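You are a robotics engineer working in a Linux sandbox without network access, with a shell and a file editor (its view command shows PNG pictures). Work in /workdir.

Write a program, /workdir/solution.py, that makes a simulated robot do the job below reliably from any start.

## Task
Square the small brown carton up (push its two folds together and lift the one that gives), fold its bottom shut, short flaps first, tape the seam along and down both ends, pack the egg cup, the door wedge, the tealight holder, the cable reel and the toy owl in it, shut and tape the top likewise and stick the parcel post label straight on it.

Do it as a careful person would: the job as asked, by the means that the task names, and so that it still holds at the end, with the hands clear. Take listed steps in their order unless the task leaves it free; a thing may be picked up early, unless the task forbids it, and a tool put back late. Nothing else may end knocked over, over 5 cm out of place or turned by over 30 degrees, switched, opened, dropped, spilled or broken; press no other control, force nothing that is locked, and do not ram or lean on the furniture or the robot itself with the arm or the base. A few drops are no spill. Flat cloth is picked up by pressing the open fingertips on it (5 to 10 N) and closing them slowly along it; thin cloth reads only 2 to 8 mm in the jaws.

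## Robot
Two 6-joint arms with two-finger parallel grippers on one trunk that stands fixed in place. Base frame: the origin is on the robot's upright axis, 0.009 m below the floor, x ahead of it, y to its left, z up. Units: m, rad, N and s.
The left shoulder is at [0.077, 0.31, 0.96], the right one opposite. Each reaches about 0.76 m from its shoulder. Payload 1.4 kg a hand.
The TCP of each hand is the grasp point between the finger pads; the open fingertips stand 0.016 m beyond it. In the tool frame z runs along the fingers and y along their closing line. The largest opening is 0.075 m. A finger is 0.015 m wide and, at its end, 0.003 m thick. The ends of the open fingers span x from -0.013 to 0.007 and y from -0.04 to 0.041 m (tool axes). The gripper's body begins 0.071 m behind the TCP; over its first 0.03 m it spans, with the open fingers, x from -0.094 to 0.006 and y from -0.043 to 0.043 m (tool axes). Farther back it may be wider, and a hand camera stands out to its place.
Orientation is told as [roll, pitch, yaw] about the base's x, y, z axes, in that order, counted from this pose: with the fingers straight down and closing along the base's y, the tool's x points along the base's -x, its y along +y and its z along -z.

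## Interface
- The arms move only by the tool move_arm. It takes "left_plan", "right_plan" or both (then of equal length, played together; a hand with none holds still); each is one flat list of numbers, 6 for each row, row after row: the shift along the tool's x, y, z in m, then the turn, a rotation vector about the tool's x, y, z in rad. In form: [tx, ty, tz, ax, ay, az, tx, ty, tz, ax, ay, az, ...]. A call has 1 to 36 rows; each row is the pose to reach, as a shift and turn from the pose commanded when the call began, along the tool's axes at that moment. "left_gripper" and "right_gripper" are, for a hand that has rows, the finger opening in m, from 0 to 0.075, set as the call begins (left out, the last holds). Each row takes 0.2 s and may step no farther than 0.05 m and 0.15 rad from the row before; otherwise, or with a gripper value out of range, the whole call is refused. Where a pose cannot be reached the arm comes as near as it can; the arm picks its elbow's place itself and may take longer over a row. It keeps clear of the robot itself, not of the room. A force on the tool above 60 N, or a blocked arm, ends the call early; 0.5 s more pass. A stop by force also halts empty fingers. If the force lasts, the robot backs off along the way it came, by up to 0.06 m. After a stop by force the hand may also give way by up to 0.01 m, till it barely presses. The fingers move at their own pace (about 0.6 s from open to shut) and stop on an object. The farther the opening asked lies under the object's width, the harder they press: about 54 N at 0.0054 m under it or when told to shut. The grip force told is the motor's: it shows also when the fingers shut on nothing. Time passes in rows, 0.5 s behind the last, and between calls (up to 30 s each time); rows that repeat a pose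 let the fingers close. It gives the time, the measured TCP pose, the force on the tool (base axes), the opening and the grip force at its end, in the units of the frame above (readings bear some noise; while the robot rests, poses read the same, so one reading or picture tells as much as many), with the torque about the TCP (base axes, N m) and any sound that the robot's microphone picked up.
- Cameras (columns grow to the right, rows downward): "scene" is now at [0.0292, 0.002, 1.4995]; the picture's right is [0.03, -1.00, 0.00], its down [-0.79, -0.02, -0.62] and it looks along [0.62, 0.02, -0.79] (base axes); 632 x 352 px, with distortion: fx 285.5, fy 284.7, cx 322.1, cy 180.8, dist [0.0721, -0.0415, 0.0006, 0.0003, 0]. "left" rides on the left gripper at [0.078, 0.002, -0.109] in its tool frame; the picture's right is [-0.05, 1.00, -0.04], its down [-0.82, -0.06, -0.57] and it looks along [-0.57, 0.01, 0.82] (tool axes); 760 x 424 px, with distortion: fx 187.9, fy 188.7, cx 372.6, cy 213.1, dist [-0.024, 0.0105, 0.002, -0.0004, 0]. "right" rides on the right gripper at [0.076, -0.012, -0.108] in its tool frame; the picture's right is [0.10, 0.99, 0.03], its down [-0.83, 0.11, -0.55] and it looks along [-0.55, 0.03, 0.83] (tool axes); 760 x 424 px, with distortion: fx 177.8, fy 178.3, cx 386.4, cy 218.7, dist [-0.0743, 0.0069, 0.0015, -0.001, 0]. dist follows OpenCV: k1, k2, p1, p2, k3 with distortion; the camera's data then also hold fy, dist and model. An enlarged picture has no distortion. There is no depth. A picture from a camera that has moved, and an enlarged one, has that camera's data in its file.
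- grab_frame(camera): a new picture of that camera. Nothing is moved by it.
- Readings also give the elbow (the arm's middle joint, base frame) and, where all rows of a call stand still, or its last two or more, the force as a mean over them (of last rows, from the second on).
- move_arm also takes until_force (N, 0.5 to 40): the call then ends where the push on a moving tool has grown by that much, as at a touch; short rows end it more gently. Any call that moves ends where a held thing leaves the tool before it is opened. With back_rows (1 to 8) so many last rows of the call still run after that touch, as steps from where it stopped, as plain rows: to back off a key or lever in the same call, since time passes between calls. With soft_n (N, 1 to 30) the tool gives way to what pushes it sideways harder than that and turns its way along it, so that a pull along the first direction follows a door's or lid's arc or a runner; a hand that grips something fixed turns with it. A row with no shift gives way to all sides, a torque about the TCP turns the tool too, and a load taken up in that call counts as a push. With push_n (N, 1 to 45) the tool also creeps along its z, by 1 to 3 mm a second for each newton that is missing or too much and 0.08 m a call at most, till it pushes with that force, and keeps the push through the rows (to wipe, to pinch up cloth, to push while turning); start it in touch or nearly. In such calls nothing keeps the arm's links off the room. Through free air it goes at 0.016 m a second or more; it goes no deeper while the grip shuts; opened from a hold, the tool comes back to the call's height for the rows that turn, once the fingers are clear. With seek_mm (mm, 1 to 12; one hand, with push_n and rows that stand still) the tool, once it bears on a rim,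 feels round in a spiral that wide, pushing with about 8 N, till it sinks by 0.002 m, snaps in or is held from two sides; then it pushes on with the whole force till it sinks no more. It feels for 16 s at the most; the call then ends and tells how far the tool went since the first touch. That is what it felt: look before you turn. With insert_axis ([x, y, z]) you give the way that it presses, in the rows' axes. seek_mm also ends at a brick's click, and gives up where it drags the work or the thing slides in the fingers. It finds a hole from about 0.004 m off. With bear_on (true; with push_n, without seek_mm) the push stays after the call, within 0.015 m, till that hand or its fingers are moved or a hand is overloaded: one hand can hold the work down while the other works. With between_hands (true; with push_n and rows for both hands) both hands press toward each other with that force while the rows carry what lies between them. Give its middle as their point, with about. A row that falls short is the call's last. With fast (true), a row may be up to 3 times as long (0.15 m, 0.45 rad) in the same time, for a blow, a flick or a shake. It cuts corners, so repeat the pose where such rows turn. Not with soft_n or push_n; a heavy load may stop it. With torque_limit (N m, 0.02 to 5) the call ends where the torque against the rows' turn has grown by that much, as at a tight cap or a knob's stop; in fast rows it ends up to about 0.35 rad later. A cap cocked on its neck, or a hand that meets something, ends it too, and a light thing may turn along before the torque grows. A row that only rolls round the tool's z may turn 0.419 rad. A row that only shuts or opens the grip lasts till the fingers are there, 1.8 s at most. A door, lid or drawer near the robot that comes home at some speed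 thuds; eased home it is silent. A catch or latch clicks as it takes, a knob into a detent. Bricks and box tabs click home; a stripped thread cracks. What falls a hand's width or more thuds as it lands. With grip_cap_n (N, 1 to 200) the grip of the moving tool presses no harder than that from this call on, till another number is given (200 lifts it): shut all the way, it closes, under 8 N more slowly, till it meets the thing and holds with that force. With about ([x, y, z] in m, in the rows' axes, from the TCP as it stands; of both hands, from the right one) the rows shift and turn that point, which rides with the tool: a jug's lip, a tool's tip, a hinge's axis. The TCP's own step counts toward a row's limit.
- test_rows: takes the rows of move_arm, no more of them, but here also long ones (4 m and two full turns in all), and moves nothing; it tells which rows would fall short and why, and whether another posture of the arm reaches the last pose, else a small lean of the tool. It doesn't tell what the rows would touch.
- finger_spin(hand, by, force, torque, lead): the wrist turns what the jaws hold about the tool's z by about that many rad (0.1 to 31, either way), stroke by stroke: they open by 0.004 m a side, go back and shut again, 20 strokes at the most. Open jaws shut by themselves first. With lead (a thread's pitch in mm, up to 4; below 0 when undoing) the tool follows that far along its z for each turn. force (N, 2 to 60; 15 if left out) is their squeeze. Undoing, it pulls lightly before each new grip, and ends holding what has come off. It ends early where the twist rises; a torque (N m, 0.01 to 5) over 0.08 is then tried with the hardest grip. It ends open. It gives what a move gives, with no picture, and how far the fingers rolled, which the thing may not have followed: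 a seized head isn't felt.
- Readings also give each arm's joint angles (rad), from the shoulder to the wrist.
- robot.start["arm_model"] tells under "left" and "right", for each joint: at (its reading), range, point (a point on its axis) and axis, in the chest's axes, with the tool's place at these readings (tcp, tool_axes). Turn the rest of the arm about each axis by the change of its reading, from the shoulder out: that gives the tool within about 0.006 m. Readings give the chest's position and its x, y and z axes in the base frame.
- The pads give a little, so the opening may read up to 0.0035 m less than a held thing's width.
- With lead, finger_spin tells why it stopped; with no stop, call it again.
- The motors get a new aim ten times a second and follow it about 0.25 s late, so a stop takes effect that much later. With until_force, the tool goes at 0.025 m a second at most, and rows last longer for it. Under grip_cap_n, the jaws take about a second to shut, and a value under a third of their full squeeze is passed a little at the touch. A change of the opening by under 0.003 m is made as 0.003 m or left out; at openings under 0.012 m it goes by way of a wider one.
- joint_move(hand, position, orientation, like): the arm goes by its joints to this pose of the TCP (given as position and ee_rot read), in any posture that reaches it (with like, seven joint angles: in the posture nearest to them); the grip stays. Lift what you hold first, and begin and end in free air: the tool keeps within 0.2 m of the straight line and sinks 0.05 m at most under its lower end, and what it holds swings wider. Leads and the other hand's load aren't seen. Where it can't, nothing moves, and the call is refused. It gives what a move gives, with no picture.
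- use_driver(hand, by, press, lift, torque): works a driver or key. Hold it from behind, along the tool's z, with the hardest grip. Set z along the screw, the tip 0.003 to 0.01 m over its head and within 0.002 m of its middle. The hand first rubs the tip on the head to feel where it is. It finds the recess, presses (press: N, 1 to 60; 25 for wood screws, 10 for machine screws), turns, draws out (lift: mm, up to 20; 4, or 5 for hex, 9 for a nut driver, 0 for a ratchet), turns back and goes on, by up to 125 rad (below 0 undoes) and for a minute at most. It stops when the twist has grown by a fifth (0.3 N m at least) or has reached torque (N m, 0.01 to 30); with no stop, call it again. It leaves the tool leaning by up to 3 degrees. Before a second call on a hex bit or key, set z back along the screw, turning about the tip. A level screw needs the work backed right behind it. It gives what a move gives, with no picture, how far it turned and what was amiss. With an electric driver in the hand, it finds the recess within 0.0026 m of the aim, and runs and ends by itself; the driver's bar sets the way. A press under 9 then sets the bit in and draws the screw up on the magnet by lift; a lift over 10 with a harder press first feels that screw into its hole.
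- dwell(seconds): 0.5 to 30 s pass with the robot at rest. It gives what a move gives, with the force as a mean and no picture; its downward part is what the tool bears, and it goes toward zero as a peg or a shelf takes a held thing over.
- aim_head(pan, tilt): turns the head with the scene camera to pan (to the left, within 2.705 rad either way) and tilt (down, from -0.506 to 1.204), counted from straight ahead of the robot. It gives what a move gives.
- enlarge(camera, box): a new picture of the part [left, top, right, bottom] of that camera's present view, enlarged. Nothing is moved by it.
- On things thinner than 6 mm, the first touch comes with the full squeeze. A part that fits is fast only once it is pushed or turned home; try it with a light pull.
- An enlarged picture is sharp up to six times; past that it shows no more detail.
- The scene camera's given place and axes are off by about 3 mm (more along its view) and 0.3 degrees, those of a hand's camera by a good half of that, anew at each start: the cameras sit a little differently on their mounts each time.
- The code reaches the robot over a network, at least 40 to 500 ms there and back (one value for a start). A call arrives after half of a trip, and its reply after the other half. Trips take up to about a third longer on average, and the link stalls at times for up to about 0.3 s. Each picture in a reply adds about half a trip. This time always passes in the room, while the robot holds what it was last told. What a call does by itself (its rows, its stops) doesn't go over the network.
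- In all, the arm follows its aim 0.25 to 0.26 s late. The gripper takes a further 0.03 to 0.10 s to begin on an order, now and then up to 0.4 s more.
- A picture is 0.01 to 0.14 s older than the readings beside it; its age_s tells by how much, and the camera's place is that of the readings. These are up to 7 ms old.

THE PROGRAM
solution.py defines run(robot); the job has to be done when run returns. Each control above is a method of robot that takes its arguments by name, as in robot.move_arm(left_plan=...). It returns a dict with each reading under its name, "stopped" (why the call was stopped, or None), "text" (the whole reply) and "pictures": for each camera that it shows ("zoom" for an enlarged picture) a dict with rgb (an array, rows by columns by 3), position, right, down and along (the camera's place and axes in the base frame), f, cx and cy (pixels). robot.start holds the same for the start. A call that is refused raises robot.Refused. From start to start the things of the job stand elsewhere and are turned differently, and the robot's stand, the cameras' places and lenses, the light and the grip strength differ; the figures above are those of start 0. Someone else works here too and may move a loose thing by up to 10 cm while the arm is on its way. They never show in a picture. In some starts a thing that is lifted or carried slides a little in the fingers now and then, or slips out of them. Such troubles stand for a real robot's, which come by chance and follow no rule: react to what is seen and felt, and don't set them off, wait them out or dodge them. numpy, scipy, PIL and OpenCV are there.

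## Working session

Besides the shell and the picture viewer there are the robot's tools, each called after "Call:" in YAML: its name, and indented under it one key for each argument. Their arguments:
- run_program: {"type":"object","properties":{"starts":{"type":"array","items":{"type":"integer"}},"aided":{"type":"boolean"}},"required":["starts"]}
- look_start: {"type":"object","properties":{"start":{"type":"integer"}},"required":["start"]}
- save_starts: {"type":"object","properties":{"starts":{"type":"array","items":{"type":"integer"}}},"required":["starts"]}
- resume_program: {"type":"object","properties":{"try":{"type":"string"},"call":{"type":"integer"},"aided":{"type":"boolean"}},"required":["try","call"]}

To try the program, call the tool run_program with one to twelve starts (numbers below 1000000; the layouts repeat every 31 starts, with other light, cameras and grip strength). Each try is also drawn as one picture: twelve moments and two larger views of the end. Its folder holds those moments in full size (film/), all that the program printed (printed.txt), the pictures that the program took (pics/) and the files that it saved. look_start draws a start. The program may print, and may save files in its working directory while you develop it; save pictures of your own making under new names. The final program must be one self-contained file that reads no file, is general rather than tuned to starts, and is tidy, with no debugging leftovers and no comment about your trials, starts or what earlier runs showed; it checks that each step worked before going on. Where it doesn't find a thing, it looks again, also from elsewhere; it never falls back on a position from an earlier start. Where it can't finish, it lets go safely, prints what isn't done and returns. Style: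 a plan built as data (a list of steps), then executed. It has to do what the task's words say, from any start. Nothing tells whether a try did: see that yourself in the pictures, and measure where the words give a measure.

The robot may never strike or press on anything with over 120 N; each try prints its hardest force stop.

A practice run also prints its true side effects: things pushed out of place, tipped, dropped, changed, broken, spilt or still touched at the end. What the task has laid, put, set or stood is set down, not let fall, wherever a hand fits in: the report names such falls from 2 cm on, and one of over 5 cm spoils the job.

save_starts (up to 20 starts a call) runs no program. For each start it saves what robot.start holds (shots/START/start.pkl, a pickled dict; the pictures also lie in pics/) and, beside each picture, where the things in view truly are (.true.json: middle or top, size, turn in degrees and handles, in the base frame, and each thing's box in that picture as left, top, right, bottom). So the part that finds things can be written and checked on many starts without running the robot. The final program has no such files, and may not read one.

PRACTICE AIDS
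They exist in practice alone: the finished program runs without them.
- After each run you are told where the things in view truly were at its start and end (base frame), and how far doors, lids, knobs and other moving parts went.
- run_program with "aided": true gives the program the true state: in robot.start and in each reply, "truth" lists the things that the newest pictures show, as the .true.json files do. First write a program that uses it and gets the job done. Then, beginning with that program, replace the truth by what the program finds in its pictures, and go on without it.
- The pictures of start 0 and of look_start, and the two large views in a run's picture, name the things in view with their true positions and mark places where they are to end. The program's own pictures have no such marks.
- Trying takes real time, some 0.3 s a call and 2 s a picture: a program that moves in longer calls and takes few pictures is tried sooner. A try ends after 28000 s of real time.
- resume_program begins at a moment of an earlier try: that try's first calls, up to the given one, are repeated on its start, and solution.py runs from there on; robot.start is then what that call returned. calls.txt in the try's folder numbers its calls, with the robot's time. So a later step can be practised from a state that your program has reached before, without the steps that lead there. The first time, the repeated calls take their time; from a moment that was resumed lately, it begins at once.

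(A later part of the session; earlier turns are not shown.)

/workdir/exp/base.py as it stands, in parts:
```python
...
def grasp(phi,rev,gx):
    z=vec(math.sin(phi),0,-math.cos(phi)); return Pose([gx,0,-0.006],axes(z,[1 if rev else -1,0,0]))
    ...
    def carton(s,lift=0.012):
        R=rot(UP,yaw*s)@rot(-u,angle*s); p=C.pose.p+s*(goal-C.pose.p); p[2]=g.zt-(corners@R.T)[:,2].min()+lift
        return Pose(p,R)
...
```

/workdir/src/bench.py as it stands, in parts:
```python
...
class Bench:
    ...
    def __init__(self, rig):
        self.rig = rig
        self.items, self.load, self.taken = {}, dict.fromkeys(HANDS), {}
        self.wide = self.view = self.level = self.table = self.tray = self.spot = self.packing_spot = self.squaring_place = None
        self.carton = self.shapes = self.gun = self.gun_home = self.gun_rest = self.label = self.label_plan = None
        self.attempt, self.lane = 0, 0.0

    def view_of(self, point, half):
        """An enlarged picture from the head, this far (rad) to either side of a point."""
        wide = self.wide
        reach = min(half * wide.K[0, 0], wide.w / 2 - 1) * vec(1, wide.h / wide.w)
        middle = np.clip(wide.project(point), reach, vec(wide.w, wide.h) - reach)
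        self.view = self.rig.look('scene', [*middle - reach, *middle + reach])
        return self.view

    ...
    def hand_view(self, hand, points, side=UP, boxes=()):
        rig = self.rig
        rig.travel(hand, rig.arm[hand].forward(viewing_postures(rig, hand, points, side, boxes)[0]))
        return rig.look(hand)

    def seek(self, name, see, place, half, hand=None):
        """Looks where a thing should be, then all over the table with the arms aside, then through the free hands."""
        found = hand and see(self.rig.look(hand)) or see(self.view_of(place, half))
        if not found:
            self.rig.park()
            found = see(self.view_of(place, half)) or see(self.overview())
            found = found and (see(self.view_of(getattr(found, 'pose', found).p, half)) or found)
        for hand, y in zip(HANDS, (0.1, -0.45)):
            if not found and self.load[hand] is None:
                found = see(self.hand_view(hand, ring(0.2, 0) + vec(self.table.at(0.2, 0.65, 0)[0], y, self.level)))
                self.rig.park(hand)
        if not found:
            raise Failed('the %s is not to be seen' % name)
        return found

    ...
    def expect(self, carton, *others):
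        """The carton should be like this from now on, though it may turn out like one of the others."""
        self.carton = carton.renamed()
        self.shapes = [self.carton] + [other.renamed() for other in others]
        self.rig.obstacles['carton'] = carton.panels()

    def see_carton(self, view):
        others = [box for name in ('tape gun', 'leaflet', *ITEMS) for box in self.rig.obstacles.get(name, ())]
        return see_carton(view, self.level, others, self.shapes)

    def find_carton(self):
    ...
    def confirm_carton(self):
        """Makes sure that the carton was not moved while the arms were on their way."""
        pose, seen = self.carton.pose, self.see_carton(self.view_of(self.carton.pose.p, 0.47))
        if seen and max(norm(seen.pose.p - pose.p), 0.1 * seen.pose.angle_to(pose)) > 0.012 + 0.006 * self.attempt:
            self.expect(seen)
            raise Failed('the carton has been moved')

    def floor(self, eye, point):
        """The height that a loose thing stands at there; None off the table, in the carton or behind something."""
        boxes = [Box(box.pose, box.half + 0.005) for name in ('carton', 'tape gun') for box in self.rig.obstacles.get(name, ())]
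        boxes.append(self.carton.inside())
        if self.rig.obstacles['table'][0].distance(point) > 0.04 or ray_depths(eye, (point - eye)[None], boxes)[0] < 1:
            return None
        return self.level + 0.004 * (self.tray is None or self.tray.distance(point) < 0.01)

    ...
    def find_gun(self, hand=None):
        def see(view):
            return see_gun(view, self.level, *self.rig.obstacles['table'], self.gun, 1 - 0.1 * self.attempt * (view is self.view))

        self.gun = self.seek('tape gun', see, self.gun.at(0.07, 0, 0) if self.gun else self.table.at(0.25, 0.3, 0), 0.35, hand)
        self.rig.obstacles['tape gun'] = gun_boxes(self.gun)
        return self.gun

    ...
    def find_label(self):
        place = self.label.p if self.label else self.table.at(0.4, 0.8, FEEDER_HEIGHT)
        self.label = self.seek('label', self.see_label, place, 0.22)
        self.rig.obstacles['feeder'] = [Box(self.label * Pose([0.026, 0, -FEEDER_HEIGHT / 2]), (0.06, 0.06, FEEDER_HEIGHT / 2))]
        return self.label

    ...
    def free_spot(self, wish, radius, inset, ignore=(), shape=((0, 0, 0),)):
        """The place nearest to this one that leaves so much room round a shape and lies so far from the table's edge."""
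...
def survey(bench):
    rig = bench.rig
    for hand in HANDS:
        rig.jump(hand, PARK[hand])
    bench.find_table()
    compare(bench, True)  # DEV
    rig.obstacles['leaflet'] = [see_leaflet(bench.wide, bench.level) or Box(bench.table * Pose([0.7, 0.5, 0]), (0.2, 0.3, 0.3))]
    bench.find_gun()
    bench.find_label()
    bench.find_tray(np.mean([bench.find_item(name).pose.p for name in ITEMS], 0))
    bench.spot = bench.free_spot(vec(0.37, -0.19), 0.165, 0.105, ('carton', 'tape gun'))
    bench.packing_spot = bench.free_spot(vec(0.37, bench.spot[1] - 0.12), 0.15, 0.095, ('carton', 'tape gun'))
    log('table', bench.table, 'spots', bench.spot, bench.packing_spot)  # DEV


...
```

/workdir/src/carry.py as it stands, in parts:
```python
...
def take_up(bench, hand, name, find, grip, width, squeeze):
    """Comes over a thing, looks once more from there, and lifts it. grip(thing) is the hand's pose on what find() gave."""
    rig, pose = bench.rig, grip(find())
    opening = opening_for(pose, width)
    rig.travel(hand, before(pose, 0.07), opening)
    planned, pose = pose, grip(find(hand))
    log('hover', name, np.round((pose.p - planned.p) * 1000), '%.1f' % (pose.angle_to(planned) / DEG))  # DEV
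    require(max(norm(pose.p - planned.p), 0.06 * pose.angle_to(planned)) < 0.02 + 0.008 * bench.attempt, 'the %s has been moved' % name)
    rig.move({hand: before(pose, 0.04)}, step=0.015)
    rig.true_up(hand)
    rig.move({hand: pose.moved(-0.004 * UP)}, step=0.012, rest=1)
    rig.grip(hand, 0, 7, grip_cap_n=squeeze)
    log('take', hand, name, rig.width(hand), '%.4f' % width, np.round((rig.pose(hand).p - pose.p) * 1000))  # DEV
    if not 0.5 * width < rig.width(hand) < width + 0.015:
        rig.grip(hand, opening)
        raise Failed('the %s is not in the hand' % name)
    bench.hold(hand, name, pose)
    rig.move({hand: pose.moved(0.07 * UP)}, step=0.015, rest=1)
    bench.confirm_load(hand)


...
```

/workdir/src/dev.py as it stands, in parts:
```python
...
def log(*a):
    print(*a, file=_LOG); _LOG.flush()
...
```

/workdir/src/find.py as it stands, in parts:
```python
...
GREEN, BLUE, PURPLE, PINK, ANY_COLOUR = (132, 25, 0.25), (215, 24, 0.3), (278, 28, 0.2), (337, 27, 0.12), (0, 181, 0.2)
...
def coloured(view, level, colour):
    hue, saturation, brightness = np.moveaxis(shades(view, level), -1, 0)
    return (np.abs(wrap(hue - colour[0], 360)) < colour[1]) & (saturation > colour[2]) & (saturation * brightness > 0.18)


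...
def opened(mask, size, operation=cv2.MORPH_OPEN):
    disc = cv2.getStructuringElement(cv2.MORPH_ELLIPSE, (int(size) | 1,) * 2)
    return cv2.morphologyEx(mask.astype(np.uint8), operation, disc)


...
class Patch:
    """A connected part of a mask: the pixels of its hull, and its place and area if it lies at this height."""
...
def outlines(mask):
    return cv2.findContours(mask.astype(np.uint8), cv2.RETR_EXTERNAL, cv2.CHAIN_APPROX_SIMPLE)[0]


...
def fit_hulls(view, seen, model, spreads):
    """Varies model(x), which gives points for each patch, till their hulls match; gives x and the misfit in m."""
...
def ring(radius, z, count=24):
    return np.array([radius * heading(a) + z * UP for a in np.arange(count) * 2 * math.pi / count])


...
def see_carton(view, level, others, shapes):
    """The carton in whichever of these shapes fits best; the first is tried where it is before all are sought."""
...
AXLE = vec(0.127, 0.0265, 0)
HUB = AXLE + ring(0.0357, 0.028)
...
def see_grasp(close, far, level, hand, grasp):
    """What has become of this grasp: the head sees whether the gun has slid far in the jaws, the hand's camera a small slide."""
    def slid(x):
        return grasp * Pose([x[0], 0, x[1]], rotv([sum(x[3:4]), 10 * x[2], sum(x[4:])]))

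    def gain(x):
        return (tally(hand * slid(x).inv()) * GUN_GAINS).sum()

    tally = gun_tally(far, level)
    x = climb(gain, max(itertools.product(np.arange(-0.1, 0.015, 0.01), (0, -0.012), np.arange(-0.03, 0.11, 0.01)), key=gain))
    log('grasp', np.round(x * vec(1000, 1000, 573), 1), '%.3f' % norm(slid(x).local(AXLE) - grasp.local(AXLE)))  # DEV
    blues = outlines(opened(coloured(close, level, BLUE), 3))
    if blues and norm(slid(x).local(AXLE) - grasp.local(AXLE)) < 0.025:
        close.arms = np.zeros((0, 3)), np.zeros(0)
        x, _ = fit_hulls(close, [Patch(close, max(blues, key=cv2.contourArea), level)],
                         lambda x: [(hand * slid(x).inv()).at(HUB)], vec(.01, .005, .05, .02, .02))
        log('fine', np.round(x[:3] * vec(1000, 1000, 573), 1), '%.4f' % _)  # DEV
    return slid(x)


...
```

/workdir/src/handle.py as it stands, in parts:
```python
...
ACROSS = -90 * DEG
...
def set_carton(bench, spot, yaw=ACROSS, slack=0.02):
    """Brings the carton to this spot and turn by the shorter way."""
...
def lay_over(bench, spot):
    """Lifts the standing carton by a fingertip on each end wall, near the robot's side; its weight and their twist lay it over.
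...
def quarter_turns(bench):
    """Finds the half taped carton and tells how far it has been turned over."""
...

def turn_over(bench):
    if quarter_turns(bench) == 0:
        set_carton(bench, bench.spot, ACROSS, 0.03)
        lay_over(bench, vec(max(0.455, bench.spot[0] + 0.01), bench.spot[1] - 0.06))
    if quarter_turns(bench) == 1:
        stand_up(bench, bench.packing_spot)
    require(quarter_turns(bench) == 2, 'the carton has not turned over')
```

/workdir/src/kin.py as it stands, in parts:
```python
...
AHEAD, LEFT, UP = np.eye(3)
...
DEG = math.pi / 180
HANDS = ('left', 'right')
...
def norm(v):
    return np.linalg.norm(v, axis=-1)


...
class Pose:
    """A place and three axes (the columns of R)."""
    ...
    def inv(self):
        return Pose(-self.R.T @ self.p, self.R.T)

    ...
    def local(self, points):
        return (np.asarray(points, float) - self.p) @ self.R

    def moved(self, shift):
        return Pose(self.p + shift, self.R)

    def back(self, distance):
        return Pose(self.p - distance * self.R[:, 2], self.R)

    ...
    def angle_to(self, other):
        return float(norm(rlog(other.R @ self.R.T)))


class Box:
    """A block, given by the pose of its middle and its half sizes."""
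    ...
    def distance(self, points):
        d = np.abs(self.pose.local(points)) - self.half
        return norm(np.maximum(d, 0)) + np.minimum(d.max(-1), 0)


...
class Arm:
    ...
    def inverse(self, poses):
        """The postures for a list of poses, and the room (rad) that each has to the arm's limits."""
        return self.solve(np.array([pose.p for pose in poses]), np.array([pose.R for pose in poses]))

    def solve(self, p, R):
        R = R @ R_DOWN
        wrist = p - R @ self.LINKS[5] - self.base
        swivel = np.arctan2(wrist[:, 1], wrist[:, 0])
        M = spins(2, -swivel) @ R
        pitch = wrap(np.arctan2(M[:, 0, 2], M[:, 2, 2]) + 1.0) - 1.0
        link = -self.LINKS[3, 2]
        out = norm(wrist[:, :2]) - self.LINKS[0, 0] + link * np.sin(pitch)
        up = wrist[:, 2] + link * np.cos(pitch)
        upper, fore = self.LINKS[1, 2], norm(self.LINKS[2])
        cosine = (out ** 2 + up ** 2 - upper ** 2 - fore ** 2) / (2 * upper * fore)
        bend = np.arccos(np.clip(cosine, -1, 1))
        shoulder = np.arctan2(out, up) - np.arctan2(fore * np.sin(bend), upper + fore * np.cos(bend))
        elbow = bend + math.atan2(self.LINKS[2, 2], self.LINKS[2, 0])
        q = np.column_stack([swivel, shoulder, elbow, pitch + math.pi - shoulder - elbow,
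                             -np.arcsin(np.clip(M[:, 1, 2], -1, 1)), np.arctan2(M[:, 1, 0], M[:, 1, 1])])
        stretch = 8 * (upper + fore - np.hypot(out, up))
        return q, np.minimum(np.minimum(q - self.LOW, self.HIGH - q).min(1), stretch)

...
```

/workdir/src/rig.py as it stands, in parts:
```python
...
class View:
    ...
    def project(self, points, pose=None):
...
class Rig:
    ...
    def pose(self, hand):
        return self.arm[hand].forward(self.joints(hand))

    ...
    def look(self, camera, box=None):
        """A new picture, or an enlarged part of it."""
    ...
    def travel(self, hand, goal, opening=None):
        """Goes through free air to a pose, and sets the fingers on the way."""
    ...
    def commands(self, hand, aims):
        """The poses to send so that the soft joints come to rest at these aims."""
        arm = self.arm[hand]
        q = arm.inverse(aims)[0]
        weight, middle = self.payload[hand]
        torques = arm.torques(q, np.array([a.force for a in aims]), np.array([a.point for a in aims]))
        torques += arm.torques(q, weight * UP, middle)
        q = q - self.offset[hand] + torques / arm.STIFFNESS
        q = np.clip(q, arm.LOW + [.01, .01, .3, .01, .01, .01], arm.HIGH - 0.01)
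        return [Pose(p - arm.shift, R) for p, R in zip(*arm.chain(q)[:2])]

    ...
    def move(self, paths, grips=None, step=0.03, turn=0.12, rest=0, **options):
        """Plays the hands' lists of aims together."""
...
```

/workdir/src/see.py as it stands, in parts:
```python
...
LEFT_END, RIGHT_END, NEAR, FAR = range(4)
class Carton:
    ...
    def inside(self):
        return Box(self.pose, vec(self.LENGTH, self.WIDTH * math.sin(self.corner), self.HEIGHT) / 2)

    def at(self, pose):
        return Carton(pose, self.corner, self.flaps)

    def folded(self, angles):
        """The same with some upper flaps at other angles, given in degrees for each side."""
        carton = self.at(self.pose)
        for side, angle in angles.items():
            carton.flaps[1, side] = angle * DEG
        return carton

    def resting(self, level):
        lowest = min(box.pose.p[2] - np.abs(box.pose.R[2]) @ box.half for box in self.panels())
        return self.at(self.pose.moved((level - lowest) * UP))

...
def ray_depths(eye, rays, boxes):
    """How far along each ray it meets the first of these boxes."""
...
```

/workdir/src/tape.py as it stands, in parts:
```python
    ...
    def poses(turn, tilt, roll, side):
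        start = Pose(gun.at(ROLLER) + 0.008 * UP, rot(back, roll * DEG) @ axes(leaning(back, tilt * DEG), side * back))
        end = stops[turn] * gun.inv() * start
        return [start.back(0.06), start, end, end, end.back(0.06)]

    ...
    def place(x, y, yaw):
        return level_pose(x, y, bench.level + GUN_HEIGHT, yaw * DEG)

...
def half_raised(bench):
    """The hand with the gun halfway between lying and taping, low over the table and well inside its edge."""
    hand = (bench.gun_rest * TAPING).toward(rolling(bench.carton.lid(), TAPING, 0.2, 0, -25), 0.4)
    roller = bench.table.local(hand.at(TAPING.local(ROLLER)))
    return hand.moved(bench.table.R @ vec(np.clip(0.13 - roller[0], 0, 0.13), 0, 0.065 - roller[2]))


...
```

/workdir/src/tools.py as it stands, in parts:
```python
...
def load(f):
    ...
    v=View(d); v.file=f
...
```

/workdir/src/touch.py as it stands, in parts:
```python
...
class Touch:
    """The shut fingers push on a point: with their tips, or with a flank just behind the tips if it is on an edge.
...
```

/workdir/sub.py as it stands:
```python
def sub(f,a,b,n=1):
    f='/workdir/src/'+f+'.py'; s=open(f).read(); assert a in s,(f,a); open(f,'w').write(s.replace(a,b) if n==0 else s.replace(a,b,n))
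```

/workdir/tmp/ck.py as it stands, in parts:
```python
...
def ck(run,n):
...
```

```bash
cd /workdir && cat dry && cat src/fake.py && cat src/dev.py | head -120
```

```text
#!/bin/bash
# [LIM=steer limit CL=choice limit] dry [starts]: kinematic dry runs of solution.py; lists costly choices and failures
export OMP_NUM_THREADS=1 OPENBLAS_NUM_THREADS=1
S=${@:-$(seq 0 30)}
echo $S | tr ' ' '\n' | xargs -P2 -I{} sh -c 'rm -f /workdir/tmp/fake{}/log.txt; python3 /workdir/src/fake.py {} 2>&1 | tail -4 | cut -c1-150 > /workdir/tmp/dry{}.txt'
python3 - $S <<'P'
import sys,re,os
for s in sys.argv[1:]:
    last=open(f'tmp/dry{s}.txt').read().strip().split('\n')[-1]; out=[]; step=''
    if 'no data' in last: continue
    for l in open(f'tmp/fake{s}/log.txt'):
        l=re.sub(r'np.float64|\| -?180.0 -?0.0','',l.strip()); l=re.sub(r'(\.\d\d)\d+',r'\1',l); l=re.sub(r' +',' ',l)
        m=re.match(r'choose (?!grip_for).*?\] ([\d.]+)|squaring.* ([\d.]+)$|label plan \(+([\d.]+)',l)
        if l.startswith('====='): step=' '.join(l.split()[1:5])
        elif m and float(m.group(m.lastindex))>float(os.environ.get('CL',1.5)): out.append(l.replace('choose ',''))
        elif l.startswith('steer') and float(l.split()[1])>float(os.environ.get('LIM',20)) or re.search('^XXXXX|Error|^SOFT',l): out.append(step+': '+l)
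    print(last.split(' sim')[0] if not out and ' sim' in last else last,*[chr(10)+'  '+o[:150] for o in list(dict.fromkeys(out))[:6]])
P
"""dry run of solution.py (dev build) with a kinematic stand-in: python3 src/fake.py START  (survey pictures of run 053, or checkpoint of RESUME)"""
import sys,os,runpy,pickle,glob,time,copy
sys.path.insert(0,'/workdir/src')
from tools import *
S=sys.argv[1]
class Fake:
    class Refused(Exception): pass
    def __init__(s):
        s.start=start(int(S)%31); s.now=dict(s.start,truth=[],text='clock',stopped=None,pictures={})
    def put(s,h,p):
        q=ARM[h].inverse([p])[0][0]; d=ARM[h].side
        s.now[h+'_position']=list(p.p); s.now[h+'_ee_rot']=list(to_rpy(p.R)); s.now[h+'_joint angles']=[d*q[0],q[1],0,q[2],q[3],math.pi/2-d*q[4],-d*q[5]]
    def __getattr__(s,name):
        def f(**k):
            if name in('grab_frame','enlarge'): return dict(text='',pictures={'zoom' if name=='enlarge' else k['camera']:s.start['pictures'][k['camera']]})
            if name=='aim_head' and k['pan']>2: return
            rig=sys._getframe(1).f_locals['self']; s.now=dict(rig.now,truth=[],text='clock',stopped=None,pictures={})
            if name=='joint_move': s.put(k['hand'],Pose(k['position'],from_rpy(k['orientation'])))
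            if name=='dwell': s.now['clock']+=k['seconds']
            if name=='move_arm':
                fr=sys._getframe(1); st={}
                while fr: st[fr.f_code.co_name]=fr; fr=fr.f_back
                for h in HANDS:
                    if h+'_plan' in k:
                        a=rig.arm[h]; s.put(h,ARM[h].forward(a.inverse([st['move'].f_locals['last'][h]])[0][0]-rig.offset[h])); n=len(k[h+'_plan'])/30
                        if h+'_gripper' in k: s.now[h+'_gripper_width']=k[h+'_gripper'] or (st['take_up'].f_locals['width'] if 'take_up' in st else 0)
                s.now['clock']=round(s.now['clock']+n+.7,1)
            return s.now
        return f
os.makedirs('/workdir/tmp/fake'+S,exist_ok=True); os.chdir('/workdir/tmp/fake'+S)
G=runpy.run_path('/workdir/solution.py'); g=G['run'].__globals__; B=g['Bench']; W={'taped':-LEFT}
cks=sorted(f for f in glob.glob('/workdir/runs/*/ck_1?.pkl') if int(f.split('/')[3][:3])>=54 and int(f.split('start')[1].split('/')[0])%31==int(S)%31)
if cks and not g['RESUME']: g['RESUME']=(cks[-1].split('/')[3],int(cks[-1].split('ck_')[1][:-4]))
vs=None if g['RESUME'] or not os.path.exists('/workdir/runs/053_start'+S) or S=='23' else views('053_start'+S)
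_look=g['Rig'].look
g['Rig'].look=lambda r,c,box=None: vs[0] if c=='scene' and vs else _look(r,c)
def view_of(b,p,half): W['b']=b; b.view=vs[{.8:5,.42:1,.3:2,.22:3,.35:4}.get(half,1)] if vs else 1; return b.view
B.view_of=view_of
if not vs and not g['RESUME']: print(S,'no data'); sys.exit()
def stub(name,f):
    real=g[name]; g[name]=lambda *a,**k: real(*a,**k) if W['b'].index==0 else f(W['b'],*a,**k)
stub('see_carton',lambda b,*a: b.shapes[0]); stub('see_gun',lambda b,*a: b.gun); stub('see_item',lambda b,v,l,n,*f: b.items[n])
stub('see_label',lambda b,v,l,h,*a: b.carton.lid() if len(a)<2 else None if 'label' in b.load.values() else b.label)
g['see_grasp']=lambda *a:a[-1]; g['fit_arm']=lambda *a:(np.zeros(15),1); g['compare']=lambda *a:0; g['true_item']=lambda *a:0
g['taped']=lambda v,l,lid,p: np.full(len(p),(lid.at(p).mean(0)-W['b'].carton.pose.p)@W['taped']>0)
g['see_quarter_turns']=lambda v,l,c: 1 if abs(c.pose.R[2,2])<.9 else 0 if c.flaps[1,3]>.8 else 2; g['see_ribbon']=lambda *a:0; stub('fit_carton',lambda b,v,l,c,*a,**k:(c,1))
def wrapf(name,f):
    real=g[name]
    def w(*a,**k): r=real(*a,**k); x=f(*a,**k); return r if x is None else x
    g[name]=w
wrapf('shove',lambda b,s,t,*r,**k: W.update(taped=rot(UP,t)@W['taped'])); wrapf('lay_strip',lambda b: W.update(taped=b.carton.pose.R[:,0])); wrapf('is_packed',lambda *a: True)
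if os.environ.get('DROP'):
    def drop(b,*a):
        if not W.get('dropped'):
            x,y,yaw,f=map(float,os.environ['DROP'].split(',')); W['dropped']=1; b.gun=g['level_pose'](x,y,b.level,yaw*DEG)*g['GUN_SIDES'][int(f)]
    wrapf('lay_gun_ready',lambda b:None); _l=g['lay_gun_ready']; g['lay_gun_ready']=lambda b:(drop(b) if b.index>9 else 0,_l(b))
    wrapf('half_turn',drop); g['PLAN'][:]=[(s[0],g['half_turn']) if s[1].__name__=='half_turn' else s for s in g['PLAN']]
r=Fake(); t=time.time(); G['run'](r); print(S,'sim %.0f s, cpu %.0f s'%(r.now['clock'],time.time()-t))
# ---- development aids (not part of the final program) ----
import pickle, json, time, glob, os
np.set_printoptions(precision=4, suppress=True, linewidth=170)
Pose.__repr__ = lambda s: '[%.4f %.4f %.4f | %.1f %.1f %.1f]' % (*s.p, *np.degrees(to_rpy(s.R)))
_LOG = open('log.txt', 'w')
_STD = ('clock', 'left_', 'right_', 'chest', 'head pan', 'left joints allow', 'right joints allow')
_call0 = Rig.call
def log(*a):
    print(*a, file=_LOG); _LOG.flush()
def _short(n): return n.replace('small brown carton ', '').replace('small brown ', '')
def _call(self, name, **k):
    if not hasattr(self, 'n'):
        self.n = 0; self.T = {_short(t['name']): dict(t, n=0) for t in self.robot.start.get('truth', [])}
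    self.n += 1
    try:
        r = _call0(self, name, **k)
    except Exception as e:
        log('#%d %s REFUSED %s' % (self.n, name, e)); raise
    extra = [l for l in r['text'].split('\n') if not l.startswith(_STD)] if name not in ('enlarge', 'grab_frame') else []
    opts = {a: (round(b, 4) if isinstance(b, float) else b) for a, b in k.items() if not a.endswith('_plan') and a not in ('position', 'orientation', 'like')}
    s = '#%d %s t=%s %s' % (self.n, name, r.get('clock'), opts or '')
    if name not in ('enlarge', 'grab_frame') and 'left_position' in r:
        for h in HANDS:
            if h + '_plan' in k or k.get('hand') == h or name == 'dwell':
                s += '\n     %s %s F%s w%.4f' % (h[0], self.pose(h), r[h + '_wrist_force'], self.width(h))
    if extra: s += '\n     !! ' + ' | '.join(extra)
    log(s)
    for t in r.get('truth', []): self.T[_short(t['name'])] = dict(t, n=self.n)
    rec = {a: b for a, b in r.items() if a != 'pictures'}
    rec['name'] = name; rec['args'] = k; rec['n'] = self.n
    rec['cams'] = {c: {a: b for a, b in p.items() if a != 'rgb'} for c, p in r.get('pictures', {}).items()}
    rec['offset'] = {h: self.offset[h].copy() for h in HANDS}
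    rec['sent'] = {h: (self.sent[h].p, self.sent[h].R) for h in HANDS}
    with open('rec.pkl', 'ab') as f: pickle.dump(rec, f)
    return r
Rig.call = _call
def truth0(robot):
    return {_short(t['name']): dict(t, n=0) for t in robot.start.get('truth', [])}
def zoom_at(g, cam, P, half, v=None):
    v = v or g.look(cam)
    c = v.project(np.asarray(P, float))
    hw = half; hh = half * v.h / v.w
    c = np.clip(c, [hw, hh], [v.w - hw, v.h - hh])
    return g.look(cam, [c[0] - hw, c[1] - hh, c[0] + hw, c[1] + hh])
def angles(g):
    return ' '.join('%s:%s%s' % (''.join(w[0] for w in n.split()), int(t['now']), '' if t['n'] >= g.n - 3 else '?') for n, t in sorted(g.T.items()) if 'now' in t)
def _plain(o):
    if isinstance(o, dict): return {k: _plain(v) for k, v in o.items() if k != 'pictures'}
    if isinstance(o, (list, tuple)): return type(o)(_plain(v) for v in o)
    if type(o).__name__ in globals() and hasattr(o, '__dict__') and not isinstance(o, type):
        return {'__cls__': type(o).__name__, **{k: _plain(v) for k, v in o.__dict__.items() if k not in ('robot','rgb','shades','warm')}}
    return o
def _live(o):
    if isinstance(o, dict):
        d = {k: _live(v) for k, v in o.items() if k != '__cls__'}
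        if '__cls__' not in o: return d
        x = object.__new__(globals()[o['__cls__']]); x.__dict__.update(d); return x
    if isinstance(o, (list, tuple)): return type(o)(_live(v) for v in o)
    return o
def checkpoint(g, state, tag=''):
    """state: anything; g is stored in it or beside it"""
    pickle.dump(_plain(state), open('ck_%d.pkl' % g.n, 'wb')); log('== CHECKPOINT', g.n, tag)
def restore(run, n):
    d = glob.glob('/workdir/runs/%s*' % run if 'start' not in run else '/workdir/runs/' + run)[0]
    k = max(k for k in (int(f.split('ck_')[1][:-4]) for f in glob.glob(d + '/ck_*')) if k <= n)
    state = _live(pickle.load(open(d + '/ck_%d.pkl' % k, 'rb'))); g = getattr(state, 'rig', state)
    with open(d + '/rec.pkl', 'rb') as f:
        while g.n < n:
            r = pickle.load(f)
            if r['n'] <= k: continue
            g.n = r['n']
            if 'left_position' in r: g.now = r
            for t in r.get('truth', []): g.T[_short(t['name'])] = dict(t, n=g.n)
            for h in HANDS:
                if h + '_plan' in r['args']:
                    w = r['args'][h + '_plan'][-6:]; g.aim[h] = Aim(g.pose(h))
                    g.sent[h] = g.reading(h) if r['stopped'] or 'out of reach' in r['text'] else Pose(*r['sent'][h]) * Pose(w[:3], rotv(w[3:]))
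    return state
def state(b,tag=''):
    g=b.rig; c=g.T.get('carton'); log('>>',tag,*[np.round(g.force(h),1) for h in HANDS],*((c['centre'],c['yaw'],c['tilt'],angles(g)) if c else ()))
def compare(b,first=False):
    g=b.rig; t=g.T.get('carton'); c=b.carton
    if not t: return
    if first: g.bias=c.pose.p-(vec(*t['centre'])+0.075*heading(t['yaw']*DEG)+[0,0,.0043]); log('bias',np.round(g.bias*1000,1))
    else: log('  true',np.round((c.pose.p-g.bias-t['centre'])*1000),t['yaw'],t['tilt'],angles(g))
def true_item(b,name):
    t=b.rig.T.get(name); return t and (np.round(b.carton.pose.local(t['centre']+b.rig.bias),3),t['tilt'])
def begin_step(b,name):
    log('=====',name,'attempt',b.attempt,'call',getattr(b.rig,'n',0),'t',b.rig.now['clock'],'cpu %.0f'%time.process_time())
    if b.attempt==0 and hasattr(b.rig,'n') and name!='let go':
        b.index+=1; pickle.dump(_plain(b),open('ck_%d.pkl'%b.rig.n,'wb'))
    if b.index>=STOP or b.fails>=FAILS: raise SystemExit
def failed_step(b,trouble):
    log('XXXXX',trouble,'call',b.rig.n); b.fails+=1
    if not isinstance(trouble,Failed):
        import traceback; log(traceback.format_exc())
    if b.carton: b.view_of(b.carton.pose.p,.42); state(b)
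_require=require
def require(ok,trouble):
    if not ok and any(s in trouble for s in SOFT): log('SOFT',trouble)
    else: _require(ok,trouble)
def dev_begin(b,plan):
    b.index=b.fails=0
    if RESUME:
        robot=b.rig.robot; b=restore(*RESUME); b.rig.robot=robot; del plan[:b.index]; b.index-=1; b.fails=0; b.rig.__dict__.setdefault('random',np.random.default_rng(0)); b.__dict__.setdefault('lane',0.0)
    return b
def log_choice(hand,o,cost,costs):
    import sys; f=sys._getframe(2); n=f.f_code.co_name
    if n=='lead_by_flap': return
    if n!='plan_label' and f.f_back.f_code.co_name not in('pass_over','<dictcomp>'): log('choose',n,hand[0],np.round(o,2).tolist(),'%.2f'%cost,np.round(costs,1) if cost>1 else '')
```

```bash
cd /workdir && ./mk FAILS=18 && cat tmp/ck.py && cat > tmp/sp.py <<'E'
from ck import *
import glob
G=g
Rig=g['Rig']
b=ck('072s1020',11) if 0 else None
f=sorted(glob.glob('/workdir/runs/072_start1020/ck_1?.pkl'))[-1]; b=ck('072s1020',int(f.split('ck_')[1][:-4]))
g['log']=lambda *a:None
import time
def cost(b,spot,yaw=-90):
    Carton=g['Carton']; DEG=g['DEG']; UP=g['UP']; FAR=g['FAR']; NEAR=g['NEAR']; Touch=g['Touch']
    c=Carton(g['level_pose'](*spot,1,yaw*DEG),90*DEG,np.array([[90]*4,[80,80,0,0]])*DEG).resting(b.level).folded({NEAR:33})
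    out=[]
    g['log']=lambda *a: out.append(a[0])
    drawn, backed, before = g['folding'](c, FAR, 6.3, -0.03)
    pushed, backs, after = g['folding'](c.folded({FAR: 90}), NEAR, 5.5, -0.01)
    pinned = [Touch(drawn[-1].point, 0.5 * back.force - 22 * UP) for back in backs]
    g['steer'](b.rig, {'left': backed + pushed, 'right': drawn + pinned}, before + after)
    return out[-1].split()[1]
for k in list(b.rig.obstacles):
    if k not in('stand','table'): del b.rig.obstacles[k]
print(b.level)
for y in (-.19,-.23,-.27,-.31):
    print(y,[cost(b,(x,y)) for x in (.35,.37,.39,.41,.44)])
E
cd tmp && time python3 sp.py
```

```text
"""load a checkpoint with the present solution.py: g (globals), b (bench)"""
import sys,os,runpy
sys.path.insert(0,'/workdir/src')
from tools import *
os.makedirs('/workdir/tmp/w',exist_ok=True); os.chdir('/workdir/tmp/w')
G=runpy.run_path('/workdir/solution.py'); g=G['run'].__globals__
g['log']=print
def ck(run,n):
    b=g['restore'](run.replace('s','_start'),n); b.rig.whim=0; b.__dict__.setdefault('lane',0.); return b
0.7467836267542911
-0.19 ['9.2', '3.6', '2.8', '3.1', '2.9']
-0.23 ['11.0', '5.1', '4.2', '3.2', '3.0']
-0.27 ['20.6', '10.2', '4.3', '4.0', '3.2']
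-0.31 ['24.0', '14.0', '5.1', '4.9', '4.3']
real	1m6.790s
user	1m0.331s
sys	0m6.594s
```

```bash
cd /workdir && cat > tmp/sp2.py <<'E'
from ck import *
import glob
g['log']=lambda *a:None
vec=g['vec']
for S in range(31):
    cks=sorted(f for f in glob.glob('/workdir/runs/*/ck_1?.pkl') if int(f.split('/')[3][:3])>=54 and int(f.split('start')[1].split('/')[0])%31==int(S)%31)
    if not cks: continue
    f=cks[-1]; b=g['restore'](f.split('/')[3],int(f.split('ck_')[1][:-4]))
    o=b.rig.obstacles; o.pop('stand')
    def room(s): return {n:round(float(min(x.distance(np.r_[s,b.level+.012]) for x in o[n])),3) for n in ('tray','feeder')}
    s0=b.free_spot(vec(0.37,-.19),.165,.105,('carton','tape gun'))
    o['near']=[g['Box'](g['Pose']([0.045,0,.6]),(0.122+.06,.45,.295))]
    s1=b.free_spot(vec(0.40,-.19),.165,.105,('carton','tape gun'))
    print(S,f.split('/')[3],np.round(s0,3),room(s0),np.round(s1,3),room(s1), 'feeder',np.round(o['feeder'][0].pose.p[:2],2),'tray',np.round(o['tray'][0].pose.p[:2],2))
E
cd tmp && time python3 sp2.py
```

```text
0 072_start1023 [ 0.475 -0.175] {'tray': 0.171, 'feeder': 0.254} [ 0.475 -0.175] {'tray': 0.171, 'feeder': 0.254} feeder [ 0.78 -0.1 ] tray [0.49 0.13]
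1 068_start1 [ 0.435 -0.215] {'tray': 0.168, 'feeder': 0.284} [ 0.435 -0.215] {'tray': 0.168, 'feeder': 0.284} feeder [ 0.79 -0.17] tray [0.47 0.07]
2 065_start2 [ 0.37 -0.19] {'tray': 0.252, 'feeder': 0.304} [ 0.4  -0.19] {'tray': 0.254, 'feeder': 0.277} feeder [0.68 0.01] tray [0.4 0.2]
3 067_start3 [ 0.37 -0.19] {'tray': 0.293, 'feeder': 0.326} [ 0.4  -0.19] {'tray': 0.293, 'feeder': 0.307} feeder [0.64 0.12] tray [0.38 0.24]
4 067_start4 [ 0.39 -0.19] {'tray': 0.24, 'feeder': 0.295} [ 0.4  -0.19] {'tray': 0.234, 'feeder': 0.285} feeder [ 0.73 -0.03] tray [0.52 0.15]
5 069_start5 [ 0.45  -0.165] {'tray': 0.316, 'feeder': 0.273} [ 0.455 -0.19 ] {'tray': 0.34, 'feeder': 0.28} feeder [0.76 0.01] tray [0.62 0.24]
6 067_start6 [ 0.37 -0.19] {'tray': 0.232, 'feeder': 0.262} [ 0.4  -0.19] {'tray': 0.222, 'feeder': 0.232} feeder [ 0.69 -0.08] tray [0.51 0.16]
7 065_start7 [ 0.37 -0.19] {'tray': 0.224, 'feeder': 0.222} [ 0.4  -0.19] {'tray': 0.222, 'feeder': 0.192} feeder [ 0.66 -0.16] tray [0.47 0.16]
8 065_start8 [ 0.37 -0.19] {'tray': 0.228, 'feeder': 0.255} [ 0.4  -0.19] {'tray': 0.216, 'feeder': 0.225} feeder [ 0.69 -0.15] tray [0.6  0.06]
9 067_start9 [ 0.365 -0.28 ] {'tray': 0.165, 'feeder': 0.231} [ 0.395 -0.28 ] {'tray': 0.164, 'feeder': 0.201} feeder [ 0.65 -0.24] tray [ 0.49 -0.03]
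10 069_start10 [ 0.37 -0.19] {'tray': 0.216, 'feeder': 0.257} [ 0.4  -0.19] {'tray': 0.216, 'feeder': 0.227} feeder [ 0.69 -0.19] tray [0.45 0.11]
11 067_start11 [ 0.43 -0.19] {'tray': 0.254, 'feeder': 0.297} [ 0.43 -0.19] {'tray': 0.254, 'feeder': 0.297} feeder [0.74 0.04] tray [0.47 0.2 ]
12 069_start12 [ 0.41 -0.19] {'tray': 0.196, 'feeder': 0.289} [ 0.41 -0.19] {'tray': 0.196, 'feeder': 0.289} feeder [ 0.75 -0.1 ] tray [0.54 0.07]
13 069_start13 [ 0.37 -0.19] {'tray': 0.361, 'feeder': 0.242} [ 0.4  -0.19] {'tray': 0.356, 'feeder': 0.218} feeder [ 0.64 -0.  ] tray [0.52 0.28]
14 067_start14 [ 0.39 -0.23] {'tray': 0.165, 'feeder': 0.279} [ 0.395 -0.235] {'tray': 0.166, 'feeder': 0.275} feeder [ 0.74 -0.21] tray [0.58 0.01]
15 065_start15 [ 0.37  -0.195] {'tray': 0.168, 'feeder': 0.226} [ 0.4   -0.195] {'tray': 0.168, 'feeder': 0.197} feeder [ 0.67 -0.17] tray [0.49 0.07]
16 070_start16 [ 0.435 -0.19 ] {'tray': 0.209, 'feeder': 0.272} [ 0.435 -0.19 ] {'tray': 0.209, 'feeder': 0.272} feeder [ 0.75 -0.08] tray [0.57 0.1 ]
17 068_start17 [ 0.385 -0.19 ] {'tray': 0.234, 'feeder': 0.299} [ 0.4  -0.19] {'tray': 0.232, 'feeder': 0.287} feeder [0.71 0.01] tray [0.42 0.18]
18 068_start18 [ 0.37 -0.19] {'tray': 0.224, 'feeder': 0.246} [ 0.4  -0.19] {'tray': 0.223, 'feeder': 0.22} feeder [ 0.66 -0.03] tray [0.38 0.15]
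19 070_start50 [ 0.465 -0.19 ] {'tray': 0.186, 'feeder': 0.254} [ 0.465 -0.19 ] {'tray': 0.186, 'feeder': 0.254} feeder [ 0.78 -0.12] tray [0.6  0.11]
20 072_start1012 [ 0.37 -0.19] {'tray': 0.271, 'feeder': 0.263} [ 0.4  -0.19] {'tray': 0.269, 'feeder': 0.235} feeder [ 0.66 -0.01] tray [0.41 0.16]
21 072_start1013 [ 0.375 -0.19 ] {'tray': 0.286, 'feeder': 0.337} [ 0.4  -0.19] {'tray': 0.283, 'feeder': 0.316} feeder [0.73 0.04] tray [0.5 0.2]
22 072_start1014 [ 0.37 -0.19] {'tray': 0.205, 'feeder': 0.242} [ 0.4  -0.19] {'tray': 0.192, 'feeder': 0.216} feeder [ 0.66 -0.03] tray [0.42 0.12]
23 072_start1015 [ 0.41 -0.19] {'tray': 0.243, 'feeder': 0.289} [ 0.41 -0.19] {'tray': 0.243, 'feeder': 0.289} feeder [ 0.78 -0.13] tray [0.57 0.15]
24 072_start1016 [ 0.37 -0.19] {'tray': 0.226, 'feeder': 0.266} [ 0.4  -0.19] {'tray': 0.221, 'feeder': 0.236} feeder [ 0.69 -0.14] tray [0.48 0.14]
25 072_start1017 [ 0.465 -0.19 ] {'tray': 0.252, 'feeder': 0.26} [ 0.465 -0.19 ] {'tray': 0.252, 'feeder': 0.26} feeder [ 0.78 -0.08] tray [0.55 0.14]
26 072_start1018 [ 0.44  -0.215] {'tray': 0.292, 'feeder': 0.254} [ 0.445 -0.19 ] {'tray': 0.269, 'feeder': 0.252} feeder [ 0.76 -0.19] tray [0.67 0.12]
27 072_start1019 [ 0.385 -0.19 ] {'tray': 0.252, 'feeder': 0.265} [ 0.4  -0.19] {'tray': 0.249, 'feeder': 0.251} feeder [ 0.68 -0.01] tray [0.54 0.16]
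28 072_start1020 [ 0.37 -0.19] {'tray': 0.314, 'feeder': 0.26} [ 0.4  -0.19] {'tray': 0.304, 'feeder': 0.232} feeder [ 0.68 -0.05] tray [0.5  0.22]
29 072_start1021 [ 0.355 -0.22 ] {'tray': 0.165, 'feeder': 0.25} [ 0.395 -0.235] {'tray': 0.165, 'feeder': 0.209} feeder [ 0.67 -0.22] tray [0.52 0.04]
30 072_start1022 [ 0.415 -0.18 ] {'tray': 0.354, 'feeder': 0.297} [ 0.42 -0.19] {'tray': 0.361, 'feeder': 0.299} feeder [0.72 0.05] tray [0.59 0.28]
real	0m1.681s
user	0m1.752s
sys	0m0.080s
```

```bash
cd /workdir && cat > tmp/e.py <<'E'
from sub import sub
sub('kin','stretch = 8 * (upper + fore - np.hypot(out, up))','stretch = 8 * (upper + fore - 0.004 - np.hypot(out, up))')
sub('rig','arm.LOW + [.01, .01, .3, .01, .01, .01]','arm.LOW + [.01, .01, .42, .01, .01, .01]')
sub('handle','''def turn_over(bench):
    if quarter_turns(bench) == 0:
        set_carton(bench, bench.spot, ACROSS, 0.03)
        lay_over(bench, vec(max(0.455, bench.spot[0] + 0.01), bench.spot[1] - 0.06))
    if quarter_turns(bench) == 1:
''','''def turn_over(bench):
    spot = vec(max(0.455, bench.spot[0] + 0.01), bench.spot[1] - 0.06)
    if quarter_turns(bench) == 0:
        set_carton(bench, bench.spot, ACROSS, 0.03)
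        lay_over(bench, spot)
    if quarter_turns(bench) == 1:
        set_carton(bench, spot, ACROSS, 0.06)
''')
sub('tape','''    return hand.moved(bench.table.R @ vec(np.clip(0.13 - roller[0], 0, 0.13), 0, 0.065 - roller[2]))
''','''    poses = [hand.moved(bench.table.R @ vec(inward, 0, 0.065 - roller[2])) for inward in np.linspace(np.clip(0.13 - roller[0], 0, 0.13), -0.03, 12)]
    return poses[np.minimum(bench.rig.arm['right'].inverse(poses)[1], 0.06).argmax()]
''')
sub('tape','low over the table and well inside its edge."""','low over the table and as far inside its edge as the arm allows."""')
sub('find','''    blues = outlines(opened(coloured(close, level, BLUE), 3))
    if blues and norm(slid(x).local(AXLE) - grasp.local(AXLE)) < 0.025:
        close.arms = np.zeros((0, 3)), np.zeros(0)
        x, _ = fit_hulls(close, [Patch(close, max(blues, key=cv2.contourArea), level)],
                         lambda x: [(hand * slid(x).inv()).at(HUB)], vec(.01, .005, .05, .02, .02))
        log('fine', np.round(x[:3] * vec(1000, 1000, 573), 1), '%.4f' % _)  # DEV
    return slid(x)
''','''    blues = [blue for blue in outlines(opened(coloured(close, level, BLUE), 3)) if cv2.contourArea(blue) > 500]
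    if blues and norm(slid(x).local(AXLE) - grasp.local(AXLE)) < 0.025:
        middle, close.arms = close.project((hand * grasp.inv()).at(HUB.mean(0))).tolist(), (np.zeros((0, 3)), np.zeros(0))
        hub = Patch(close, max(blues, key=lambda blue: cv2.pointPolygonTest(blue, middle, True)), level)
        fine, _ = fit_hulls(close, [hub], lambda x: [(hand * slid(x).inv()).at(HUB)], vec(.01, .005, .05, .02, .02))
        log('fine', np.round(fine[:3] * vec(1000, 1000, 573), 1), '%.4f' % _, '%.3f' % norm(slid(fine).local(AXLE) - slid(x).local(AXLE)))  # DEV
        x = fine if norm(slid(fine).local(AXLE) - slid(x).local(AXLE)) < 0.03 else x
    return slid(x)
''')
sub('bench','''        """Looks where a thing should be, then all over the table with the arms aside, then through the free hands."""
        found = hand and see(self.rig.look(hand)) or see(self.view_of(place, half))
''','''        """Looks where a thing should be, then all over the table with the arms aside, then through the free hands.

        A hand that is over it looks first, but the head has the last word on whether it has been moved."""
        found = hand and see(self.rig.look(hand))
        if not found or norm(middle(found) - place) > 0.03:
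            found = see(self.view_of(place, half))
''')
sub('bench','def seek(self, name, see, place, half, hand=None):','def seek(self, name, see, place, half, hand=None, middle=lambda thing: thing.pose.p):')
sub('bench','''see(self.view_of(getattr(found, 'pose', found).p, half))''','see(self.view_of(middle(found), half))')
sub('bench','''        for hand, y in zip(HANDS, (0.1, -0.45)):
            if not found and self.load[hand] is None:
                found = see(self.hand_view(hand, ring(0.2, 0) + vec(self.table.at(0.2, 0.65, 0)[0], y, self.level)))
''','''        ahead = self.table.at(0.2, 0.65, 0)[0]
        for x, y in (np.clip(place[:2], (0.3, -0.85), (0.65, 0.4)), (ahead, 0.1), (ahead, -0.55)):
            hand = 'left' if y > -0.1 else 'right'
            if not found and self.load[hand] is None:
                found = see(self.hand_view(hand, ring(0.2, self.level) + (x, y, 0)))
''')
sub('bench','''        self.gun = self.seek('tape gun', see, self.gun.at(0.07, 0, 0) if self.gun else self.table.at(0.25, 0.3, 0), 0.35, hand)
''','''        def middle(gun):
            return gun.at(0.07, 0, 0) if gun else self.table.at(0.25, 0.3, 0)

        self.gun = self.seek('tape gun', see, middle(self.gun), 0.35, hand, middle)
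''')
sub('bench',"self.seek('label', self.see_label, place, 0.22)","self.seek('label', self.see_label, place, 0.22, None, lambda label: label.p)")
sub('bench','''        return see_carton(view, self.level, others, self.shapes)
''','''        edging = Box(self.table * Pose([0, 0.66, -0.015]), (0.006, 0.68, 0.02))
        return see_carton(view, self.level, others + [edging], self.shapes)
''')
sub('bench','''        """Makes sure that the carton was not moved while the arms were on their way."""
        pose, seen = self.carton.pose, self.see_carton(self.view_of(self.carton.pose.p, 0.47))
        if seen and max(norm(seen.pose.p - pose.p), 0.1 * seen.pose.angle_to(pose)) > 0.012 + 0.006 * self.attempt:
            self.expect(seen)
''','''        """Makes sure that the carton was not moved while the arms were on their way. They hide much, so the same alarm is not believed twice."""
        seen = self.see_carton(self.view_of(self.carton.pose.p, 0.47))
        if seen and all(max(norm(seen.pose.p - pose.p), 0.1 * seen.pose.angle_to(pose)) > 0.012 + 0.006 * self.attempt
                        for pose in (self.carton.pose, self.alarm)):
            self.alarm = seen.pose
            self.expect(seen)
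''')
sub('bench','self.attempt, self.lane = 0, 0.0','self.attempt, self.lane, self.alarm = 0, 0.0, Pose(np.zeros(3))')
sub('bench','''None off the table, in the carton or behind something."""''','''None off the table, too far off to be told, in the carton or behind something."""
        if self.rig.obstacles['table'][0].distance(point) > 0.04 or norm(point - eye) > 0.65 + eye[2] - self.level:
            return None''')
sub('bench','''        boxes.append(self.carton.inside())
        if self.rig.obstacles['table'][0].distance(point) > 0.04 or ray_depths(eye, (point - eye)[None], boxes)[0] < 1:
''','''        if ray_depths(eye, (point - eye)[None], boxes + [self.carton.inside()])[0] < 1:
''')
sub('bench',"bench.free_spot(vec(0.37, -0.19), 0.165, 0.105, ('carton', 'tape gun'))","bench.free_spot(vec(0.39, -0.19), 0.165, max(0.105, bench.table.local((0.388, -0.22, 0))[0]), ('carton', 'tape gun'))")
sub('carry','''    rig.move({hand: before(pose, 0.04)}, step=0.015)
''','''    if norm(rig.aim[hand].p - pose.p) > 0.15:
        rig.travel(hand, before(pose, 0.07))
    rig.move({hand: before(pose, 0.04)}, step=0.015)
''')
E
PYTHONPATH=. python3 tmp/e.py && ./mk FAILS=18 && cat src/tools.py | head -80; grep -n "def silhouette" -A8 src/find.py
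```

```text
"""offline helpers"""
import sys, json, glob, pickle, os, time
sys.path.insert(0,'/workdir/src')
from rig import *
from PIL import Image
np.set_printoptions(precision=4,suppress=True,linewidth=170)
Pose.__repr__ = lambda s: '[%.4f %.4f %.4f | %.1f %.1f %.1f]' % (*s.p, *np.degrees(to_rpy(s.R)))
ARM={h:Arm(h) for h in HANDS}
def load(f):
    f=sorted(glob.glob(f))[0] if '*' in f else f
    d=json.load(open(f[:-4]+'.json')); d['rgb']=np.array(Image.open(f).convert('RGB'))
    v=View(d); v.file=f
    return v
def ortho(v,frame,x0,x1,y0,y1,res,grid=None):
    xs=np.arange(x0,x1,res); ys=np.arange(y1,y0,-res)
    X,Y=np.meshgrid(xs,ys)
    uv=v.project(frame.at(np.stack([X,Y,0*X],-1))).astype(np.float32)
    im=cv2.remap(v.rgb,uv[...,0],uv[...,1],cv2.INTER_CUBIC)
    if grid:
        o=im.copy()
        for x in np.arange(np.ceil(x0/grid),x1/grid):
            c=int(round((x*grid-x0)/res)); cv2.line(o,(c,0),(c,im.shape[0]),(255,255,255),1); cv2.putText(im,'%d'%round(x*grid*1000),(c+1,10),0,0.33,(255,255,0))
        for y in np.arange(np.ceil(y0/grid),y1/grid):
            c=int(round((y1-y*grid)/res)); cv2.line(o,(0,c),(im.shape[1],c),(255,255,255),1); cv2.putText(im,'%d'%round(y*grid*1000),(1,c-1),0,0.33,(255,255,0))
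        im=(0.8*im+0.2*o).astype(np.uint8)
    return im
def save(im,f='/workdir/tmp/a.png'): Image.fromarray(im).save(f)
def sheet(ims,cols,f='/workdir/tmp/a.png',scale=1):
    ims=[cv2.resize(i,None,fx=scale,fy=scale,interpolation=cv2.INTER_AREA) if scale!=1 else i for i in ims]
    h=max(i.shape[0] for i in ims); w=max(i.shape[1] for i in ims)
    W=np.zeros((h*((len(ims)+cols-1)//cols),w*min(cols,len(ims)),3),np.uint8)
    for k,i in enumerate(ims): W[k//cols*h:k//cols*h+i.shape[0],k%cols*w:k%cols*w+i.shape[1]]=i if i.ndim==3 else i[...,None]
    save(W,f)
def rundir(run): return sorted(glob.glob('/workdir/runs/%s*'%run if 'start' not in run else '/workdir/runs/'+run))[0]
def recs(run):
    out=[]
    with open(rundir(run)+'/rec.pkl','rb') as f:
        while True:
            try: out.append(pickle.load(f))
            except EOFError: return out
def short(n): return n.replace('small brown carton ', '').replace('small brown ', '')
def views(run):
    """all pictures of a run, with .n (call), .cam, .now (readings), .T (truth so far)"""
    fs=[f for f in sorted(glob.glob(rundir(run)+'/pics/*.png'),key=lambda f:int(os.path.basename(f).split('_')[0])) if not os.path.basename(f).startswith('000')]
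    rs=recs(run); k=sum(r['name'] in('grab_frame','enlarge') for r in rs)
    out=[];now=None;T={}
    metas=[(f,json.load(open(f[:-4]+'.json'))) for f in fs]; i=0
    for r in rs:
        if 'left_position' in r: now=r
        for t in r.get('truth',[]): T[short(t['name'])]=dict(t,n=r['n'])
        if r['name'] in('grab_frame','enlarge'):
            c=list(r['cams'].values())[0]
            j=next((j for j in range(i,len(metas)) if abs(metas[j][1]['f']-c['f'])<.01 and abs(metas[j][1]['cx']-c['cx'])<.01 and np.allclose(metas[j][1]['position'],c['position'],atol=1e-5)),None)
            if j is None: continue
            i=j+1
            v=load(metas[j][0]); v.n=r['n']; v.cam=r['args']['camera']; v.now=now; v.T=dict(T); v.zoom=r['name']=='enlarge'
            if v.cam in HANDS and now:
                v.mount=P(now,v.cam).inv()*v.pose; v.q=ARM[v.cam].joints(now[v.cam+'_joint angles']); v.pose=ARM[v.cam].forward(v.q+r['offset'][v.cam])*v.mount
            if now: v.arms=arms_of(now,r['offset'])
            out.append(v)
    return out
def P(r,h): return Pose(r[h+'_position'],from_rpy(r[h+'_ee_rot']))
def start(n): return pickle.load(open(f'/workdir/shots/{n}/start.pkl','rb'))
def truth(n):
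    T={}
    for f in glob.glob(f'/workdir/shots/{n}/pics/*.true.json'):
        for t in json.load(open(f))['things']: T[short(t['name'])]=t
    return T
from see import *
def arms_of(now,off=None):
    b=[ARM[h].balls(ARM[h].joints(now[h+'_joint angles'])+(0 if off is None else off[h]),now[h+'_gripper_width']) for h in HANDS]
    return np.vstack([x[0] for x in b]),np.concatenate([x[1] for x in b])
def draw(v,boxes,im=None,col=(255,0,0)):
    im=v.rgb.copy() if im is None else im
    o,p,n=outline(v,boxes,0.004)
    if len(o):
      for u in v.project(on_boxes(boxes,o,p)): cv2.circle(im,(int(round(u[0])),int(round(u[1]))),0,col,-1)
    return im
110:def silhouette(view, boxes, shrink):
111-    mask = np.zeros((view.h // shrink, view.w // shrink), np.float32)
112-    for box in boxes:
113-        corners = np.clip(16 * (view.project(box.corners()) + 0.5) / shrink - 8, -1e5, 1e5).astype(np.int32)
114-        cv2.fillConvexPoly(mask, cv2.convexHull(corners), 1.0, shift=4)
115-    return mask
116-
117-
118-def uncovered(view, level, shrink):
```

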